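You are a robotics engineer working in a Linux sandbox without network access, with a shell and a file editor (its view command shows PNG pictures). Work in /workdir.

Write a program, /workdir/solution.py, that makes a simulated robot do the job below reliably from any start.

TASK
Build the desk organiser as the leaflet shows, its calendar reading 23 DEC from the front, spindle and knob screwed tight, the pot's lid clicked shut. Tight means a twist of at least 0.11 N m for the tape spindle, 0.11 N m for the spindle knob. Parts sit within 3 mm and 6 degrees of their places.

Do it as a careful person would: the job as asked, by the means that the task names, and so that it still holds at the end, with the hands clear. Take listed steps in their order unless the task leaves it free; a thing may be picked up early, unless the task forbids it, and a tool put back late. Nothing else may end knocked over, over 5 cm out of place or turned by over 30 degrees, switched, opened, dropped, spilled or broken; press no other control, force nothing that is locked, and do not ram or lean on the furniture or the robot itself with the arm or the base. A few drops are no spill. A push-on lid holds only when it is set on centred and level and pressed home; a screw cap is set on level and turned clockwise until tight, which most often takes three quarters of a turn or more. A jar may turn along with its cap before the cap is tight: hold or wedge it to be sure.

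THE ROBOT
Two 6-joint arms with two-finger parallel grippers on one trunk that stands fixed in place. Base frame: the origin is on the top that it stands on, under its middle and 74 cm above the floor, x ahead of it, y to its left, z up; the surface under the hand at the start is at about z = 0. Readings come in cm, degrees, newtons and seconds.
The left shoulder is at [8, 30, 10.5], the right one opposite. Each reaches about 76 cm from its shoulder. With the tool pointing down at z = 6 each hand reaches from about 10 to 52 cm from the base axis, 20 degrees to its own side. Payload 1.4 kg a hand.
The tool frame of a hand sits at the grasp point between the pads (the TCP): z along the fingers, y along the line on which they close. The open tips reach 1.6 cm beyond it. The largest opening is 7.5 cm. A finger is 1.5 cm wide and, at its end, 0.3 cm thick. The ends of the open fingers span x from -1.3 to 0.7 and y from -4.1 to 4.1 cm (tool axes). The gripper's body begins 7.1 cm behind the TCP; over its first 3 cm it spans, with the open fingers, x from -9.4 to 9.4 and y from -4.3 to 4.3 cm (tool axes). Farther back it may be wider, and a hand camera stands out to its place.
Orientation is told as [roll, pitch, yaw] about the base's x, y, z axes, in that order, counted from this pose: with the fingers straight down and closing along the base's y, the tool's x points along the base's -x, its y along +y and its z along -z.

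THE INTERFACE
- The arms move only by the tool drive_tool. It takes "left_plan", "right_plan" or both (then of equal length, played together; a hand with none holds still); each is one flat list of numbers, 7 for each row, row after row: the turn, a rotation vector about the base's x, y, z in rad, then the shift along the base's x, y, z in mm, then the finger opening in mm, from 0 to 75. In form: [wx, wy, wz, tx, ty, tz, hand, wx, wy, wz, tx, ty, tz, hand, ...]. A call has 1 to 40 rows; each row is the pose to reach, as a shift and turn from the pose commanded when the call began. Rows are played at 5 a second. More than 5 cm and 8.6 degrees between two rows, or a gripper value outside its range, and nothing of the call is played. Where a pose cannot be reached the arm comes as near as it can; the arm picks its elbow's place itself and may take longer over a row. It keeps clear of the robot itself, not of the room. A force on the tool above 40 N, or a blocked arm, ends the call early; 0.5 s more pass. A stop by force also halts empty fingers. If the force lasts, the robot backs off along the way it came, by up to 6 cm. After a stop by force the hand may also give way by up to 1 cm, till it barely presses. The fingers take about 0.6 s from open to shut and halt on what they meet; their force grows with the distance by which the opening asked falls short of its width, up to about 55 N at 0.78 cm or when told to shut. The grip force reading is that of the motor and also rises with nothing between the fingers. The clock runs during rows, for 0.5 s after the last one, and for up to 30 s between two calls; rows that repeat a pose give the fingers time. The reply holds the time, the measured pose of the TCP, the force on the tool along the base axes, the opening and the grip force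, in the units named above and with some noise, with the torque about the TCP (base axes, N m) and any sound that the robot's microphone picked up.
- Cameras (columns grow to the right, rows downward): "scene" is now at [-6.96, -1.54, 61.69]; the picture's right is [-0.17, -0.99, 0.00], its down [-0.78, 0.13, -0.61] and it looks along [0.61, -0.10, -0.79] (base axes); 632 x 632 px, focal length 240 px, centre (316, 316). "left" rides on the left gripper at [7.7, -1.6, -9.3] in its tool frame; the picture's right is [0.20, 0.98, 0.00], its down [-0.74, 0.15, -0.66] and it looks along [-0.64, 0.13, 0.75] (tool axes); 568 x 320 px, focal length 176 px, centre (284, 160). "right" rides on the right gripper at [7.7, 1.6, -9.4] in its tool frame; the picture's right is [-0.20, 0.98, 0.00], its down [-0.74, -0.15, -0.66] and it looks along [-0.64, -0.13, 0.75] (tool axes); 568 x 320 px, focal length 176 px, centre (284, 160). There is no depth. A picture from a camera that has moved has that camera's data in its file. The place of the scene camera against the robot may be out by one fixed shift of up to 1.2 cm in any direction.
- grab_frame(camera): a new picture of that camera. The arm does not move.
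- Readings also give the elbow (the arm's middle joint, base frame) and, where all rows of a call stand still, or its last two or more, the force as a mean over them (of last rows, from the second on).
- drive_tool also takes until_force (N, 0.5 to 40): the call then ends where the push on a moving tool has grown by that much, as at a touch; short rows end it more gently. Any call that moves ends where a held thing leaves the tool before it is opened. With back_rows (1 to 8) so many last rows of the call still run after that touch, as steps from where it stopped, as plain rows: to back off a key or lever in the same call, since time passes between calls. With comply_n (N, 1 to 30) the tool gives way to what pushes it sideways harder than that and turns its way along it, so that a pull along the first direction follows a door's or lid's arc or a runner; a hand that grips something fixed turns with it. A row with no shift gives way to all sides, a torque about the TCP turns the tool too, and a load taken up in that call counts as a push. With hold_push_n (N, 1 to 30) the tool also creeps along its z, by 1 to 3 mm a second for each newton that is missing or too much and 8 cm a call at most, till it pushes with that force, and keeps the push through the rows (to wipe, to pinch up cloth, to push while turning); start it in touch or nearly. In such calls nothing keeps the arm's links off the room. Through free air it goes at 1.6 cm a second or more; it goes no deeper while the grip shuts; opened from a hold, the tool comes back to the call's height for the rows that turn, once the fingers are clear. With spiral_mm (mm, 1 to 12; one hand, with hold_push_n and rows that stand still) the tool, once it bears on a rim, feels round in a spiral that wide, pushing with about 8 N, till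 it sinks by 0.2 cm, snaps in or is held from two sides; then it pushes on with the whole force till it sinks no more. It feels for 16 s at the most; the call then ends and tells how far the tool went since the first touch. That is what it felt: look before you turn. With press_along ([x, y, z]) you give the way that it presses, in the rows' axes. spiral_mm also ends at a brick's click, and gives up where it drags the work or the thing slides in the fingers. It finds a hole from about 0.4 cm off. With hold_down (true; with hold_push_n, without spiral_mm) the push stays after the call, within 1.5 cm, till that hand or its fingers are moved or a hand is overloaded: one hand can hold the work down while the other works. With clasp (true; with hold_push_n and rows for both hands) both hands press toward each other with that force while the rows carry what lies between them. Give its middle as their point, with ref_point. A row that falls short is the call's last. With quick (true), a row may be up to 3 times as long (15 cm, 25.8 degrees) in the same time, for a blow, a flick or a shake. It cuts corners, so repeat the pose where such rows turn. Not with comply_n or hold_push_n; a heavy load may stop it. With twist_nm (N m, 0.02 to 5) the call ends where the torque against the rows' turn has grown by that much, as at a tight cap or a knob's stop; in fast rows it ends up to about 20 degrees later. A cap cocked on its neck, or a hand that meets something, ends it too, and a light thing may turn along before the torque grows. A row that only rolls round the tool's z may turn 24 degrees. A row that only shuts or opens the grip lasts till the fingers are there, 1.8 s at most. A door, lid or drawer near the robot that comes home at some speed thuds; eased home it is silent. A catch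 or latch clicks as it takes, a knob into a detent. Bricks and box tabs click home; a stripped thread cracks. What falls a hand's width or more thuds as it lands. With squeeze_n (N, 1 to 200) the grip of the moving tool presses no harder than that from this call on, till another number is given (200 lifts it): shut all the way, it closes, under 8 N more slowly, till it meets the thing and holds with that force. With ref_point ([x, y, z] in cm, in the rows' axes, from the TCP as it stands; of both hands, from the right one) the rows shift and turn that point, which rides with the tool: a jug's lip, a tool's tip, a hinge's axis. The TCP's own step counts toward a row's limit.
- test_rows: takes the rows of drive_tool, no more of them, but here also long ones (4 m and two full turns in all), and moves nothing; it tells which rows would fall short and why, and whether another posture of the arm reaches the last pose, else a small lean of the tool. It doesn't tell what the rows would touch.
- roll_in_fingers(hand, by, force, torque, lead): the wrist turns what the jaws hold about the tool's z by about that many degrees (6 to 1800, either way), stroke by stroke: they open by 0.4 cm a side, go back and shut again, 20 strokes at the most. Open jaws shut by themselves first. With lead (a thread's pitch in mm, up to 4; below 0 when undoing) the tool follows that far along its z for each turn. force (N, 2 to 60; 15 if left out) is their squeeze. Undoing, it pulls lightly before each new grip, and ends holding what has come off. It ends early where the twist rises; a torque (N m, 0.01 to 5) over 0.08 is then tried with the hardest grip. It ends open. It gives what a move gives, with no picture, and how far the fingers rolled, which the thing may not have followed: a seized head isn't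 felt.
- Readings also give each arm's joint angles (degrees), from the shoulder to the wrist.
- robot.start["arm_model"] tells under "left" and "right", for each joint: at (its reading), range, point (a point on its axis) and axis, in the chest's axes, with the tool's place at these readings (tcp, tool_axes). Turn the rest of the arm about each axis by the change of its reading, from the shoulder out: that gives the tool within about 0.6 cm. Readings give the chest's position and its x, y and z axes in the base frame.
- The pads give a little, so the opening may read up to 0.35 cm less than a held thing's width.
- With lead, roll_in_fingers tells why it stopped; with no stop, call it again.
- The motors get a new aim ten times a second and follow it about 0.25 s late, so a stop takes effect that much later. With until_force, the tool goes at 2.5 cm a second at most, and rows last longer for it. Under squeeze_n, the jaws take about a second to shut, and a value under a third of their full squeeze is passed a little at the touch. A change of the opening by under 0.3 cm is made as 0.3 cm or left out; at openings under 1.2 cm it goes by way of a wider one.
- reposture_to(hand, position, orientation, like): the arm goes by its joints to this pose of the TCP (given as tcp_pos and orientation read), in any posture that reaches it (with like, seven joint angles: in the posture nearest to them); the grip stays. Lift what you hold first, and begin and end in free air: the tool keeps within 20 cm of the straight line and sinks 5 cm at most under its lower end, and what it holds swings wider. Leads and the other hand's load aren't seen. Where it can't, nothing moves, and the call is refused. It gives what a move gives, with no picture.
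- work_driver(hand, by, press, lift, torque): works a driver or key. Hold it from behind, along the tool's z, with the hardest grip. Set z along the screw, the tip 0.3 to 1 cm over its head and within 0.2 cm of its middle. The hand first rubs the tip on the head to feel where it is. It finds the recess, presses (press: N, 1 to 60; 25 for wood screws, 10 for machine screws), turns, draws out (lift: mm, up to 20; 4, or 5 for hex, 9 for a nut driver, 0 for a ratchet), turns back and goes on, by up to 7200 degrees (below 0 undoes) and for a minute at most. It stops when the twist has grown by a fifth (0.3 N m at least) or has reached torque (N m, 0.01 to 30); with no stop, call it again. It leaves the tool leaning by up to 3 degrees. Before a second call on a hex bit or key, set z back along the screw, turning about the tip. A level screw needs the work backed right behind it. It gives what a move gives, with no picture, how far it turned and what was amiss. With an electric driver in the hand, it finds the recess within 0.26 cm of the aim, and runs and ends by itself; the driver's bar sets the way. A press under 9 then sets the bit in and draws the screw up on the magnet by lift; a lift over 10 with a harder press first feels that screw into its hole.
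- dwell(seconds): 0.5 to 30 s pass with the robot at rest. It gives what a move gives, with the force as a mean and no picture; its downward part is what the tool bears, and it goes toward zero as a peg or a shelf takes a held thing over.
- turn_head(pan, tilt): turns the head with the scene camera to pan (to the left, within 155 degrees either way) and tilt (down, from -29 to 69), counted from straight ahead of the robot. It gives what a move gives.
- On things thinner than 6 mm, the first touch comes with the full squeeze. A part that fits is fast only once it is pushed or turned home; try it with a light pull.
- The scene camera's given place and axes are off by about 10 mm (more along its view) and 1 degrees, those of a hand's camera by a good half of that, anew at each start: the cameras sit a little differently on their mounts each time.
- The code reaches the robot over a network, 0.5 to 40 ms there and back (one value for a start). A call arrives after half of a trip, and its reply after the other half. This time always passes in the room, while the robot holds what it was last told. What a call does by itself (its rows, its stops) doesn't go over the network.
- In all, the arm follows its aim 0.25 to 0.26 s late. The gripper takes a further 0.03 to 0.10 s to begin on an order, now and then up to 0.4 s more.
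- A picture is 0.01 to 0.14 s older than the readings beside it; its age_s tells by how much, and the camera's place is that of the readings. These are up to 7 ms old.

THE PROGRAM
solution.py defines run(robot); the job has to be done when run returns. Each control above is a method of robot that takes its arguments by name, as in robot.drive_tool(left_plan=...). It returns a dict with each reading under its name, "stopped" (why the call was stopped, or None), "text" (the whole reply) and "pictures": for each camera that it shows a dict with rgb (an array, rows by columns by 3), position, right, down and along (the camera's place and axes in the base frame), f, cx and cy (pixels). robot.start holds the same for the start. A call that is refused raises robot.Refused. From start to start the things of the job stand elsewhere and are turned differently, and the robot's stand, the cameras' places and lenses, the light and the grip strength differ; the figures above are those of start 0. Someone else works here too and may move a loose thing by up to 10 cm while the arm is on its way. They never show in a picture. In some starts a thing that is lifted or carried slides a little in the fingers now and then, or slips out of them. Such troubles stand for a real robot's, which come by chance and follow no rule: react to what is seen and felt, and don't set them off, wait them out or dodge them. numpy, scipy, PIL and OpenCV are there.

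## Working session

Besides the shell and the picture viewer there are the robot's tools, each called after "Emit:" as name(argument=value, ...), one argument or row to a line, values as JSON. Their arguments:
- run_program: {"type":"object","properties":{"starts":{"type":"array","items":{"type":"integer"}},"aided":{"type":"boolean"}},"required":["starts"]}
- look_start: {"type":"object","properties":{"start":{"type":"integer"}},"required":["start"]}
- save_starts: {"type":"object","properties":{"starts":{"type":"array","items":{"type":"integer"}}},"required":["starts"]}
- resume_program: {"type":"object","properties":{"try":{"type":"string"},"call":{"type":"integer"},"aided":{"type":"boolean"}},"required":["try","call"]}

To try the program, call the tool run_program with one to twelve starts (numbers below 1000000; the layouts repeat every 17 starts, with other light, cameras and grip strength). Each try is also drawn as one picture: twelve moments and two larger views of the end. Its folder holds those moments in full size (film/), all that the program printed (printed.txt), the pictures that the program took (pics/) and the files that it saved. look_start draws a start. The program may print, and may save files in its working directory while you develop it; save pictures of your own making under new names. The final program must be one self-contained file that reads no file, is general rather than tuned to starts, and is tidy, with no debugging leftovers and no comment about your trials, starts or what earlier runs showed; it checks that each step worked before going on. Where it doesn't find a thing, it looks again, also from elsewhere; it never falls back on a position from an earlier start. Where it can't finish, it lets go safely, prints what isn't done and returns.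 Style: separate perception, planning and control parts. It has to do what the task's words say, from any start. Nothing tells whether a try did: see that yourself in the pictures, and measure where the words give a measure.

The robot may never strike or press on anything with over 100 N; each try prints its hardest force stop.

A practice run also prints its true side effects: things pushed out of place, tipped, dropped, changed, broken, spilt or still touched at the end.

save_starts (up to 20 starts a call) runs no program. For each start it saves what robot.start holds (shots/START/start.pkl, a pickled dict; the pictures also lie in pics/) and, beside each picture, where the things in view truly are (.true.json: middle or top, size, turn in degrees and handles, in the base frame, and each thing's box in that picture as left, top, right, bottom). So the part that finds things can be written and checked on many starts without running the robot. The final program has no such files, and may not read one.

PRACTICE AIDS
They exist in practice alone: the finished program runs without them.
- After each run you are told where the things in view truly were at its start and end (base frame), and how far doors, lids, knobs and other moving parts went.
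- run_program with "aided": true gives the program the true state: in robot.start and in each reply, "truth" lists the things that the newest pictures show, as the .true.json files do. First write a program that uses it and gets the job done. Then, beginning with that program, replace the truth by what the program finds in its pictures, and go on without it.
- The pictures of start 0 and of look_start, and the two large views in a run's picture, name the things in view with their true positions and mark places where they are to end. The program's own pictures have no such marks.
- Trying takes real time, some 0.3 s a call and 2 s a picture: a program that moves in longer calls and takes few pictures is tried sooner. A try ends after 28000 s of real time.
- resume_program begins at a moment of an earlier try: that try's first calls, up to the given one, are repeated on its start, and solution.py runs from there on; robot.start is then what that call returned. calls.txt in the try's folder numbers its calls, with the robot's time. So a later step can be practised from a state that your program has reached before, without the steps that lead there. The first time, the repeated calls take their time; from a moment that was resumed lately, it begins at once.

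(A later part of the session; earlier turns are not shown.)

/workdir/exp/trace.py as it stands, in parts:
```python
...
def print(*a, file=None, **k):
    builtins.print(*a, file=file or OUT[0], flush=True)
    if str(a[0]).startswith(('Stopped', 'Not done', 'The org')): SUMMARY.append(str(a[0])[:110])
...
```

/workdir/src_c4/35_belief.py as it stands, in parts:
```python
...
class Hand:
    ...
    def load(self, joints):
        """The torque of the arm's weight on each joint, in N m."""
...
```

```bash
cd /workdir/dev; cat cc.py; python3 - <<'E'
import pickle
L=pickle.load(open('../runs/016_start24/log.pkl','rb'))
print(len(L), type(L[0]))
for e in L[-8:]:
    print({k:(v if k!='pictures' else '') for k,v in e.items()} if isinstance(e,dict) else [str(x)[:1500] for x in e])
    print()
E
```

```text
import sys,pickle,glob,numpy as np
# cc.py RUN from to : the calls with readings
d=sorted(glob.glob('/workdir/runs/%s*'%sys.argv[1]),key=len)[0]; L=pickle.load(open(d+'/log.pkl','rb'))
t=open(d+'/log.txt').read(); first=int(t.split('FIRST ')[1].split()[0]) if 'FIRST ' in t else 0
for n in range(int(sys.argv[2]),min(int(sys.argv[3]),len(L)+first)+1):
    name,kw,r,_=L[n-1-first]
    if name!='drive_tool': print(n,name,kw); continue
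    s='left' if 'left_plan' in kw else 'right'; p=np.array(kw[s+'_plan']).reshape(-1,7)
    keys = ('clock', 'left', 'right', 'chest', 'head pan', 'stops so far')
    extra = [l for l in r['text'].split('\n') if l.strip() and not l.startswith(keys)]
    print(n,s[0],len(p),p[-1,3:].round(0),'tcp',r[s+'_tcp_pos'],'F',r[s+'_wrist_force'],'op',r[s+'_opening'],'q',np.round(r[s+'_joint angles'][:6],0),r['stopped'] or '',' '.join(extra)[:200])
56 <class 'tuple'>
['drive_tool', "{'right_plan': [0.0, 0.0, 0.0, 0.0, 0.0, 0.0, 40.0, 0.0014327973062046165, 0.0013632663080235645, 0.060868443034406625, 1.6326831435091904, -0.470019309799099, 0.9270839077966997, 40.0, 0.008443693386743069, 0.0008610935687162521, 0.12352890044575879, 2.448481553559141, -0.7016317650766624, 0.8660558200369195, 40.0, 0.009853136347927614, 0.006866672914002261, 0.2878991036713099, 2.238346066377268, -1.3435583303339982, 0.7916843000572626, 40.0, 0.012480225050868278, 0.017743694404624893, 0.6130325538399243, 2.1081347136191297, -1.2548991476997529, 0.7705151277600919, 40.0, 0.01534045127964915, 0.03074879651636267, 1.0250955676308773, 2.8956027106166715, -2.7060617936401243, 0.9226055226535834, 40.0, 0.017014441760625436, 0.04303940394838297, 1.4371910027049637, 4.383494884281127, -3.776547083084374, 1.2151094749283686, 40.0, 0.01716697094002569, 0.05513062077815491, 1.8492996975335005, 6.324502577763127, -4.246250879125633, 1.6028358650232022, 40.0, 0.015554125371299935, 0.06750742009931456, 2.261402243467733, 8.371168164572076, -4.0168225311279215, 2.044720679659875, 40.0, 0.01706790381292842, 0.08337356851792382, 2.673485327364221, 7.310154812373533, -3.867905827677802, 2.43974208264806, 40.0, 0.012289205557990025, 0.09763724040521946, 3.085522526105308, 8.871893030607687, -2.64301527700308, 2.7600081649139696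, 40.0, -0.004427853245764057, -0.0907231335225381, -2.7823641855175048, 9.76800946704671, -1.070805764884284, 2.9589992682840816, 40.0, 0.00033794248195779186, -0.0834", '{\'stopped\': None, \'text\': "clock: 132.5\\nleft_tcp_pos: [26.19, 44.14, 17.06]\\nleft_orientation: [-0.1, -8.5, 35.0]\\nleft_wrist_force: [-0.4, 0.6, 0.3]\\nleft_torque: [0.03, -0.01, 0.06]\\nleft_opening: 7.5\\nleft_gripper_force: 0.1\\nleft_joint angles: [-35.2, -2.9, 0.0, 96.2, 78.3, 89.8, -0.2]\\nleft_elbow: [6.5, 30.38, 36.91]\\nright_tcp_pos: [21.82, -27.86, 6.2]\\nright_orientation: [0.1, 1.2, 122.9]\\nright_wrist_force: [1.4, 0.7, 0.3]\\nright_torque: [0.02, -0.05, 0.01]\\nright_opening: 3.95\\nright_gripper_force: 0.0\\nright_joint angles: [24.8, -27.9, 0.0, 140.0, 67.8, 91.2, -98.1]\\nright_elbow: [-3.4, -34.29, 33.79]\\nright joints allow a turn about the tool\'s z of: [240.0, -10.0]\\nchest position: [-0.02, 0.0, 10.5]\\nchest axes: [[1.0, 0.0, 0.0], [0.0, 1.0, 0.0], [0.0, 0.0, 1.0]]\\nhead pan, tilt: [-14.2, 52.6]", \'clock\': 132.5, \'left_tcp_pos\': [26.19, 44.14, 17.06], \'left_orientation\': [-0.1, -8.5, 35.0], \'left_wrist_force\': [-0.4, 0.6, 0.3], \'left_torque\': [0.03, -0.01, 0.06], \'left_opening\': 7.5, \'left_gripper_force\': 0.1, \'left_joint angles\': [-35.2, -2.9, 0.0, 96.2, 78.3, 89.8, -0.2], \'left_elbow\': [6.5, 30.38, 36.91], \'right_tcp_pos\': [21.82, -27.86, 6.2], \'right_orientation\': [0.1, 1.2, 122.9], \'right_wrist_force\': [1.4, 0.7, 0.3], \'right_torque\': [0.02, -0.05, 0.01], \'right_opening\': 3.95, \'right_gripper_force\': 0.0, \'right_joint angles\': [24.8, -27.9, 0.0, 140.0, 67.8, 91.2, -98.1], \'right_elbow\': [-3.4, -34.29, 33.79], "right joints allow a turn about the tool\'s z of": [2', '{}']

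['grab_frame', "{'camera': 'right'}", "{'stopped': None, 'text': 'taken', 'taken': ''}", "{'right': {'position': array([ 24.63, -35.1 ,  15.75]), 'right': array([-0.9314, -0.364 , -0.0031]), 'down': array([-0.281 ,  0.7135,  0.6419]), 'along': array([-0.2314,  0.5987, -0.7667]), 'f': 175.5, 'cx': 284.0, 'cy': 160.0, 'age_s': 0.031}}"]

['drive_tool', "{'right_plan': [0.0, 0.0, 0.0, 0.0, 0.0, 0.0, 0.0], 'squeeze_n': 32}", '{\'stopped\': None, \'text\': "clock: 134.0\\nleft_tcp_pos: [26.19, 44.15, 17.06]\\nleft_orientation: [-0.1, -8.5, 35.0]\\nleft_wrist_force: [0.4, -0.4, 0.1]\\nleft_mean force: [0.02, -0.05, -0.24]\\nleft_torque: [-0.02, -0.01, -0.01]\\nleft_opening: 7.5\\nleft_gripper_force: 0.0\\nleft_joint angles: [-35.2, -2.9, 0.0, 96.2, 78.3, 89.8, -0.2]\\nleft_elbow: [6.5, 30.38, 36.91]\\nright_tcp_pos: [21.74, -27.9, 6.22]\\nright_orientation: [0.4, 1.2, 123.2]\\nright_wrist_force: [0.5, 0.1, 0.0]\\nright_mean force: [0.1, 0.36, 0.75]\\nright_torque: [-0.06, 0.07, -0.02]\\nright_opening: 2.48\\nright_gripper_force: 29.0\\nright_joint angles: [24.8, -27.9, 0.0, 140.0, 68.1, 91.2, -98.4]\\nright_elbow: [-3.4, -34.29, 33.79]\\nright joints allow a turn about the tool\'s z of: [240.0, -10.0]\\nchest position: [-0.02, 0.0, 10.5]\\nchest axes: [[1.0, 0.0, 0.0], [0.0, 1.0, 0.0], [0.0, 0.0, 1.0]]\\nhead pan, tilt: [-14.2, 52.6]", \'clock\': 134.0, \'left_tcp_pos\': [26.19, 44.15, 17.06], \'left_orientation\': [-0.1, -8.5, 35.0], \'left_wrist_force\': [0.4, -0.4, 0.1], \'left_mean force\': [0.02, -0.05, -0.24], \'left_torque\': [-0.02, -0.01, -0.01], \'left_opening\': 7.5, \'left_gripper_force\': 0.0, \'left_joint angles\': [-35.2, -2.9, 0.0, 96.2, 78.3, 89.8, -0.2], \'left_elbow\': [6.5, 30.38, 36.91], \'right_tcp_pos\': [21.74, -27.9, 6.22], \'right_orientation\': [0.4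, 1.2, 123.2], \'right_wrist_force\': [0.5, 0.1, 0.0], \'right_mean force\': [0.1, 0.36, 0.75], \'right_torque\': [-0.06, 0.07, -0.02], \'right_opening\': 2.48, \'right_gripper_force\': 2', '{}']

['drive_tool', "{'right_plan': [-0.004477556044371007, -0.00418786091427171, -0.05558581830000308, 1.05496438493482, -0.7816034471885303, 0.7957622498486217, 0.0, -0.004954779600997855, -0.007963706500596543, -0.14289546654821014, 1.4342992790476572, -1.3032232000418276, 1.1794093489754687, 0.0, -0.003632235950679787, -0.011035386858754971, -0.2797013315918623, 1.659387870927027, -2.7363648705848576, 1.0942592767513304, 0.0, -0.002380620297858692, -0.014160250640498247, -0.4164928531472301, 1.687922869431162, -3.2656750130717427, 0.9848567232875283, 0.0, -0.0012848004119339117, -0.017223626767435402, -0.5532866418607532, 1.624353351405361, -3.8142556189706767, 0.8529553772966025, 0.0, -0.00033741893011360915, -0.020262845648277652, -0.6900817120241542, 1.4802556949390677, -4.356788309977482, 0.699788302413964, 0.0, 0.00046248606048842245, -0.023305195496648667, -0.8268773522813782, 1.239820304059549, -4.929841082946069, 0.5370892123031723, 0.0, 0.001135799015811657, -0.026383956289802644, -0.963672618029092, 0.9439273736169795, -5.4473541120111335, 0.35455241433176354, 0.0, 0.0016808093062830127, -0.02951736449581864, -1.1004670339853857, 0.5398890483705188, -5.990040348881571, 0.1694073588068079, 0.0, 0.0021199465179572875, -0.03273103972653814, -1.2372598098962149, 0.0956302180230395, -6.4646529145554865, -0.02898773507322261, 0.0, 0.002458914394393851, -0.03604207318669988, -1.3740504498529127, -0.42636046194807875, -6.912436939122877, -0.2313453721540526, 0.0, 0.002712798024798286, -0.03", '{\'stopped\': None, \'text\': "clock: 145.6\\nleft_tcp_pos: [26.19, 44.15, 17.06]\\nleft_orientation: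 [-0.1, -8.5, 35.0]\\nleft_wrist_force: [0.3, 0.8, 0.8]\\nleft_torque: [0.05, -0.01, 0.02]\\nleft_opening: 7.5\\nleft_gripper_force: 0.0\\nleft_joint angles: [-35.2, -3.0, 0.0, 96.2, 78.3, 89.8, -0.2]\\nleft_elbow: [6.5, 30.38, 36.91]\\nright_tcp_pos: [20.49, -28.17, 5.89]\\nright_orientation: [0.3, -2.8, -111.0]\\nright_wrist_force: [2.1, -1.6, -0.3]\\nright_torque: [0.14, -0.05, 0.02]\\nright_opening: 2.5\\nright_gripper_force: 29.3\\nright_joint angles: [-6.4, -31.4, 0.0, 141.8, 70.0, 92.8, 104.6]\\nright_elbow: [-5.7, -28.69, 32.98]\\nright joints allow a turn about the tool\'s z of: [10.0, -120.0]\\nchest position: [-0.02, 0.0, 10.5]\\nchest axes: [[1.0, 0.0, 0.0], [0.0, 1.0, 0.0], [0.0, 0.0, 1.0]]\\nhead pan, tilt: [-14.2, 52.6]", \'clock\': 145.6, \'left_tcp_pos\': [26.19, 44.15, 17.06], \'left_orientation\': [-0.1, -8.5, 35.0], \'left_wrist_force\': [0.3, 0.8, 0.8], \'left_torque\': [0.05, -0.01, 0.02], \'left_opening\': 7.5, \'left_gripper_force\': 0.0, \'left_joint angles\': [-35.2, -3.0, 0.0, 96.2, 78.3, 89.8, -0.2], \'left_elbow\': [6.5, 30.38, 36.91], \'right_tcp_pos\': [20.49, -28.17, 5.89], \'right_orientation\': [0.3, -2.8, -111.0], \'right_wrist_force\': [2.1, -1.6, -0.3], \'right_torque\': [0.14, -0.05, 0.02], \'right_opening\': 2.5, \'right_gripper_force\': 29.3, \'right_joint angles\': [-6.4, -31.4, 0.0, 141.8, 70.0, 92.8, 104.6], \'right_elbow\': [-5.7, -28.69, 32.98], "right joints allow a turn about the tool\'s z', '{}']

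['drive_tool', "{'right_plan': [0.0, 0.0, 0.0, 0.0, 0.0, 0.0, 40.0, 0.002131881955106966, -4.3297323200805714e-05, 0.06212680560113715, 1.1931142485003932, -0.7724729859465995, 0.6681157847879149, 40.0, 0.008463841676516003, 0.0006462111519514583, 0.12871551642804663, 2.503746457061098, -0.6719528817161091, 0.9469810419573221, 40.0, 0.009913415420821144, 0.006602384091466167, 0.29269544486899496, 2.324491078488755, -1.3142666036512551, 0.8809028580746769, 40.0, 0.012586162915982725, 0.017376503135575705, 0.6161920925057388, 2.250722805713643, -1.2342317435431482, 0.8700588217019956, 40.0, 0.015490367460404804, 0.03035050377552718, 1.0281118370801967, 3.100039851817833, -2.6584071007254906, 1.0340642761519092, 40.0, 0.017187838244869656, 0.042651360897634764, 1.4401390656395896, 4.632632893776787, -3.6848602522299245, 1.3346528183526019, 40.0, 0.01734930214736893, 0.05478887957593574, 1.852178554591342, 6.6045824639055795, -4.100903752336755, 1.7274287908669095, 40.0, 0.01573092818046001, 0.06724781389458977, 2.264210823265243, 8.650461941956635, -3.8131553711093247, 2.1728391947438297, 40.0, 0.017212164840753868, 0.08327414120013958, 2.676220332209257, 7.575427032163375, -3.6348737427045563, 2.5549696054694238, 40.0, 0.012409801528650137, 0.09772817658181793, 3.0881833913193373, 9.097576320447587, -2.372314699282825, 2.870899630729049, 40.0, -0.004504823443768487, -0.09086051028200497, -2.779764243536435, 9.943780540609453, -0.7760736441807126, 3.0628440052735684, 40.0, 0.0002395953952823871", '{\'stopped\': None, \'text\': "clock: 149.7\\nleft_tcp_pos: [26.19, 44.15, 17.06]\\nleft_orientation: [-0.1, -8.5, 35.0]\\nleft_wrist_force: [0.7, 0.5, 0.6]\\nleft_torque: [0.01, 0.01, 0.05]\\nleft_opening: 7.5\\nleft_gripper_force: 0.1\\nleft_joint angles: [-35.2, -3.0, 0.0, 96.2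, 78.3, 89.8, -0.2]\\nleft_elbow: [6.5, 30.38, 36.91]\\nright_tcp_pos: [21.68, -27.86, 6.32]\\nright_orientation: [0.3, 1.1, 124.7]\\nright_wrist_force: [1.4, 1.5, 0.2]\\nright_torque: [0.01, -0.03, -0.02]\\nright_opening: 4.0\\nright_gripper_force: 0.0\\nright_joint angles: [24.9, -28.4, 0.0, 140.0, 68.5, 91.1, -99.7]\\nright_elbow: [-3.59, -34.4, 33.7]\\nright joints allow a turn about the tool\'s z of: [240.0, -10.0]\\nchest position: [-0.02, 0.0, 10.5]\\nchest axes: [[1.0, 0.0, 0.0], [0.0, 1.0, 0.0], [0.0, 0.0, 1.0]]\\nhead pan, tilt: [-14.2, 52.6]", \'clock\': 149.7, \'left_tcp_pos\': [26.19, 44.15, 17.06], \'left_orientation\': [-0.1, -8.5, 35.0], \'left_wrist_force\': [0.7, 0.5, 0.6], \'left_torque\': [0.01, 0.01, 0.05], \'left_opening\': 7.5, \'left_gripper_force\': 0.1, \'left_joint angles\': [-35.2, -3.0, 0.0, 96.2, 78.3, 89.8, -0.2], \'left_elbow\': [6.5, 30.38, 36.91], \'right_tcp_pos\': [21.68, -27.86, 6.32], \'right_orientation\': [0.3, 1.1, 124.7], \'right_wrist_force\': [1.4, 1.5, 0.2], \'right_torque\': [0.01, -0.03, -0.02], \'right_opening\': 4.0, \'right_gripper_force\': 0.0, \'right_joint angles\': [24.9, -28.4, 0.0, 140.0, 68.5, 91.1, -99.7], \'right_elbow\': [-3.59, -34.4, 33.7], "right joints allow a turn about the tool\'s z of": [240.0', '{}']

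['grab_frame', "{'camera': 'right'}", "{'stopped': None, 'text': 'taken', 'taken': ''}", "{'right': {'position': array([ 24.74, -35.  ,  15.87]), 'right': array([-9.201e-01, -3.918e-01,  8.000e-04]), 'down': array([-0.2999,  0.7053,  0.6424]), 'along': array([-0.2522,  0.5908, -0.7664]), 'f': 175.5, 'cx': 284.0, 'cy': 160.0, 'age_s': 0.027}}"]

['drive_tool', "{'right_plan': [0.0, 0.0, 0.0, 0.0, 0.0, 0.0, 0.0], 'squeeze_n': 32}", '{\'stopped\': None, \'text\': "clock: 151.3\\nleft_tcp_pos: [26.19, 44.15, 17.06]\\nleft_orientation: [-0.1, -8.5, 35.0]\\nleft_wrist_force: [0.0, 1.2, 0.1]\\nleft_mean force: [0.13, 0.22, -0.23]\\nleft_torque: [0.01, -0.02, 0.01]\\nleft_opening: 7.5\\nleft_gripper_force: 0.0\\nleft_joint angles: [-35.2, -3.0, 0.0, 96.2, 78.3, 89.8, -0.2]\\nleft_elbow: [6.5, 30.38, 36.91]\\nright_tcp_pos: [21.49, -27.98, 6.28]\\nright_orientation: [0.8, 1.1, 124.8]\\nright_wrist_force: [0.9, 0.3, 0.8]\\nright_mean force: [0.55, 0.24, 0.67]\\nright_torque: [0.07, -0.03, 0.0]\\nright_opening: 2.45\\nright_gripper_force: 28.1\\nright_joint angles: [24.9, -28.4, 0.0, 140.2, 68.9, 91.3, -99.9]\\nright_elbow: [-3.59, -34.4, 33.7]\\nright joints allow a turn about the tool\'s z of: [240.0, -10.0]\\nchest position: [-0.02, 0.0, 10.5]\\nchest axes: [[1.0, 0.0, 0.0], [0.0, 1.0, 0.0], [0.0, 0.0, 1.0]]\\nhead pan, tilt: [-14.2, 52.6]", \'clock\': 151.3, \'left_tcp_pos\': [26.19, 44.15, 17.06], \'left_orientation\': [-0.1, -8.5, 35.0], \'left_wrist_force\': [0.0, 1.2, 0.1], \'left_mean force\': [0.13, 0.22, -0.23], \'left_torque\': [0.01, -0.02, 0.01], \'left_opening\': 7.5, \'left_gripper_force\': 0.0, \'left_joint angles\': [-35.2, -3.0, 0.0, 96.2, 78.3, 89.8, -0.2], \'left_elbow\': [6.5, 30.38, 36.91], \'right_tcp_pos\': [21.49, -27.98, 6.28], \'right_orientation\': [0.8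, 1.1, 124.8], \'right_wrist_force\': [0.9, 0.3, 0.8], \'right_mean force\': [0.55, 0.24, 0.67], \'right_torque\': [0.07, -0.03, 0.0], \'right_opening\': 2.45, \'right_gripper_force\': 28.1, \'rig', '{}']

['drive_tool', "{'right_plan': [-0.004041866121306642, -0.006112210020254948, -0.06824064569053438, 0.55072098818016, -2.7209674397773753, 1.188131690122134, 0.0, -0.0038341101755474294, -0.011533526812514069, -0.15761453716165938, 0.905489354152671, -3.3697646923919677, 1.1810234594154778, 0.0, -0.0026968677389397813, -0.014730368061382289, -0.2878434656954056, 1.027227512105675, -3.8224645789023626, 1.104430592009713, 0.0, -0.0016679739178365024, -0.017962835059862833, -0.42441200044035904, 1.0688045785824585, -4.334063330226954, 0.998968631559336, 0.0, -0.0008071308515136931, -0.021115060847288286, -0.5609830956992994, 1.0179095983947306, -4.882963740275166, 0.8737217686469378, 0.0, -0.00010144803322366085, -0.02423006917586513, -0.6975555711023057, 0.8879235763601301, -5.413520358077122, 0.7234964468787908, 0.0, 0.00044503996011332553, -0.027332884133881692, -0.8341287494484411, 0.6582261907164977, -5.989985811996199, 0.5659554609670181, 0.0, 0.0008565250479818578, -0.0304596443858067, -0.9707016131810475, 0.3701527842961383, -6.510803459842869, 0.38715197112519917, 0.0, 0.0011314968385254406, -0.033628890498833615, -1.107273655028583, -0.019091775073150075, -7.0502894186614995, 0.20421215385809433, 0.0, 0.001290860861321858, -0.03686606653252518, -1.2438441212446287, -0.4573729105599966, -7.5311089601775905, 0.008328245165998283, 0.0, 0.0013416076998759594, -0.04018874010338625, -1.3804124972919556, -0.9666262752583776, -7.980723220175783, -0.1926687142708161, 0.0, 0.0012976938360279942", '{\'stopped\': None, \'text\': "clock: 157.1\\nleft_tcp_pos: [26.18, 44.15,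 17.06]\\nleft_orientation: [-0.1, -8.5, 35.0]\\nleft_wrist_force: [0.4, 0.1, 0.2]\\nleft_torque: [0.04, 0.03, -0.02]\\nleft_opening: 7.5\\nleft_gripper_force: 0.1\\nleft_joint angles: [-35.2, -3.0, 0.0, 96.2, 78.3, 89.8, -0.2]\\nleft_elbow: [6.5, 30.38, 36.91]\\nright_tcp_pos: [21.18, -28.74, 6.07]\\nright_orientation: [-1.5, 0.1, 14.6]\\nright_wrist_force: [-0.6, 0.3, 0.2]\\nright_torque: [-0.12, -0.05, 0.04]\\nright_opening: 2.45\\nright_gripper_force: 29.0\\nright_joint angles: [8.2, -15.4, 0.0, 132.6, 62.7, 91.5, -6.4]\\nright_elbow: [1.09, -30.71, 36.02]\\nright hand out of reach, approached as far as the arm can: row 16 (row 16: the arm would meet the robot\'s body; short by 0.2 cm and 7.0 degrees)\\nright joints allow a turn about the tool\'s z of: [140.0, -120.0]\\nchest position: [-0.02, 0.0, 10.5]\\nchest axes: [[1.0, 0.0, 0.0], [0.0, 1.0, 0.0], [0.0, 0.0, 1.0]]\\nhead pan, tilt: [-14.2, 52.6]", \'clock\': 157.1, \'left_tcp_pos\': [26.18, 44.15, 17.06], \'left_orientation\': [-0.1, -8.5, 35.0], \'left_wrist_force\': [0.4, 0.1, 0.2], \'left_torque\': [0.04, 0.03, -0.02], \'left_opening\': 7.5, \'left_gripper_force\': 0.1, \'left_joint angles\': [-35.2, -3.0, 0.0, 96.2, 78.3, 89.8, -0.2], \'left_elbow\': [6.5, 30.38, 36.91], \'right_tcp_pos\': [21.18, -28.74, 6.07], \'right_orientation\': [-1.5, 0.1, 14.6], \'right_wrist_force\': [-0.6, 0.3, 0.2], \'right_torque\': [-0.12, -0.05, 0.04], \'right_opening\': 2.45, \'right_gripper_force\': 29.0, \'right_j', '{}']
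```

View /workdir/runs/016_start24/film.png

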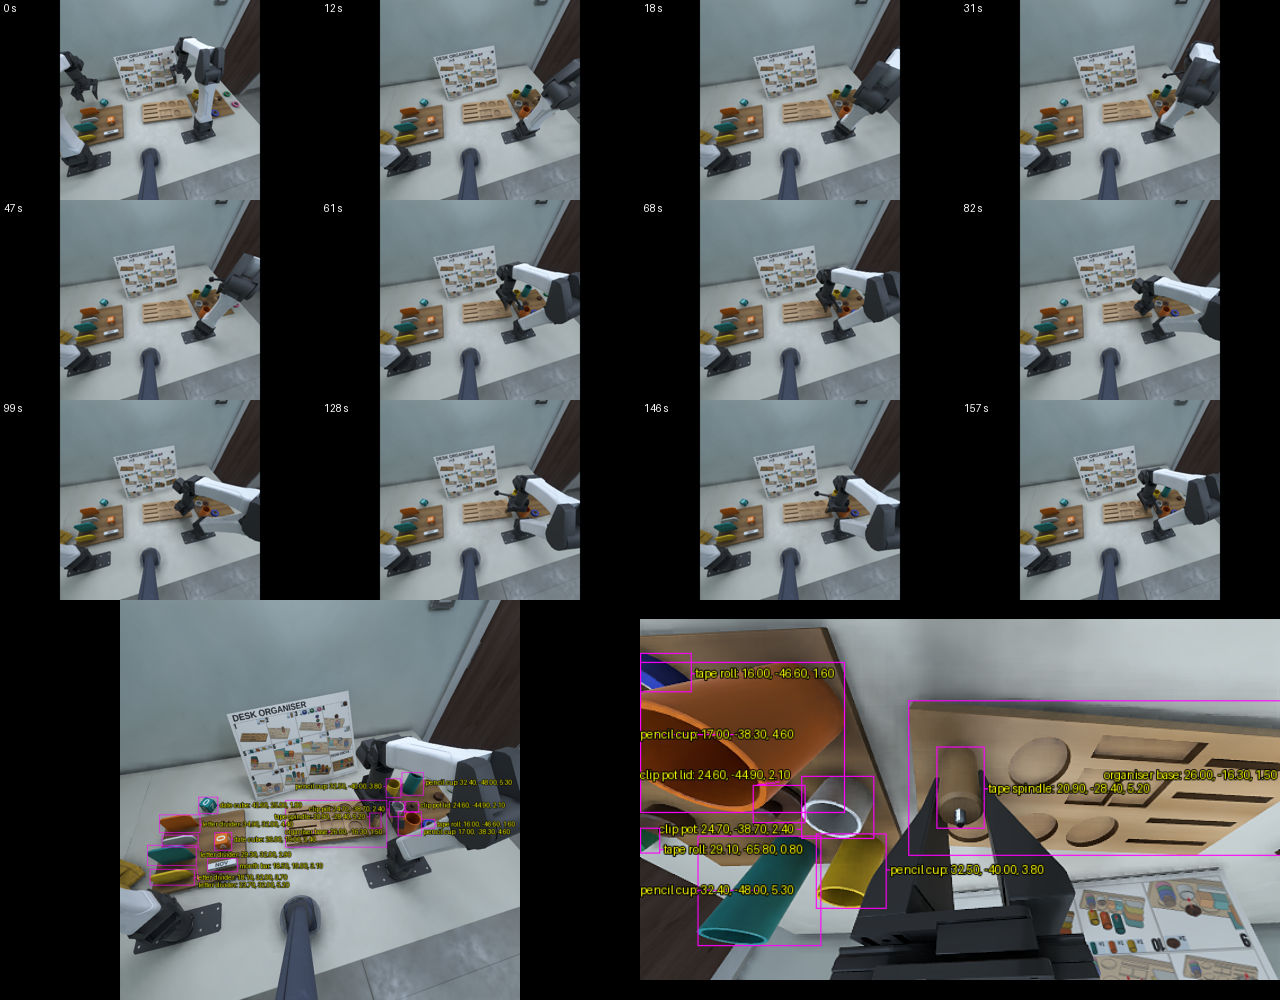

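```bash
cd /workdir; cat dev/ov.py; python3 dev/ov.py 016_start27 c 7 17 19 54 63 80; for r in runs/01[2-6]*; do python3 - $r <<'E'
import pickle,sys
try: L=pickle.load(open(sys.argv[1]+'/log.pkl','rb'))
except Exception as e: sys.exit()
for i,(n,kw,r,_) in enumerate(L):
    if n=='drive_tool' and 'out of reach' in r['text']:
        s='left' if 'left_plan' in kw else 'right'
        print(sys.argv[1],i+1,[(k,v) for k,v in r.items() if 'reach' in k],r[s+'_joint angles'],r[s+'_tcp_pos'],r['stopped'])
E
done
```

```text
import sys,cv2,numpy as np,glob
# ov.py RUN calls... [c=crop] : sheet of overlay pictures
run=sorted(glob.glob('/workdir/runs/%s*'%sys.argv[1]),key=len)[0]; ims=[]; crop=False
for a in sys.argv[2:]:
    if a=='c': crop=True; continue
    if a=='f': crop=False; continue
    im=cv2.imread(run+'/o%04d.jpg'%int(a))
    if im is None: print('no',a); continue
    if im.shape[0]>700: im=cv2.resize(im[380:948,200:1210],(1136,640))
    im=im[130:550,360:780] if crop else im
    im=cv2.resize(im,None,fx=1.2 if crop else .8,fy=1.2 if crop else .8,interpolation=cv2.INTER_AREA); cv2.putText(im,a,(5,20),0,.7,(0,255,255),2); ims.append(im)
rows=[[]]
for im in ims:
    if sum(x.shape[1] for x in rows[-1])+im.shape[1]>2030: rows.append([])
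    rows[-1].append(im)
rows=[np.hstack([np.pad(x,((0,512-x.shape[0]),(0,0),(0,0))) for x in r]) for r in rows]; W=max(r.shape[1] for r in rows)
cv2.imwrite('/workdir/v/a.png',np.vstack([np.pad(r,((0,0),(0,W-r.shape[1]),(0,0))) for r in rows]))
runs/016_start24 56 [('right hand out of reach, approached as far as the arm can', "row 16 (row 16: the arm would meet the robot's body; short by 0.2 cm and 7.0 degrees)")] [8.2, -15.4, 0.0, 132.6, 62.7, 91.5, -6.4] [21.18, -28.74, 6.07] None
runs/016_start27 85 [('right hand out of reach, approached as far as the arm can', 'row 2 (row 2: joint 6 at its end (1 is at the shoulder); short by 0.9 cm and 0.0 degrees)')] [44.9, 9.9, 0.0, 109.1, 62.8, 88.6, -116.8] [31.23, -9.82, 5.73] None
```

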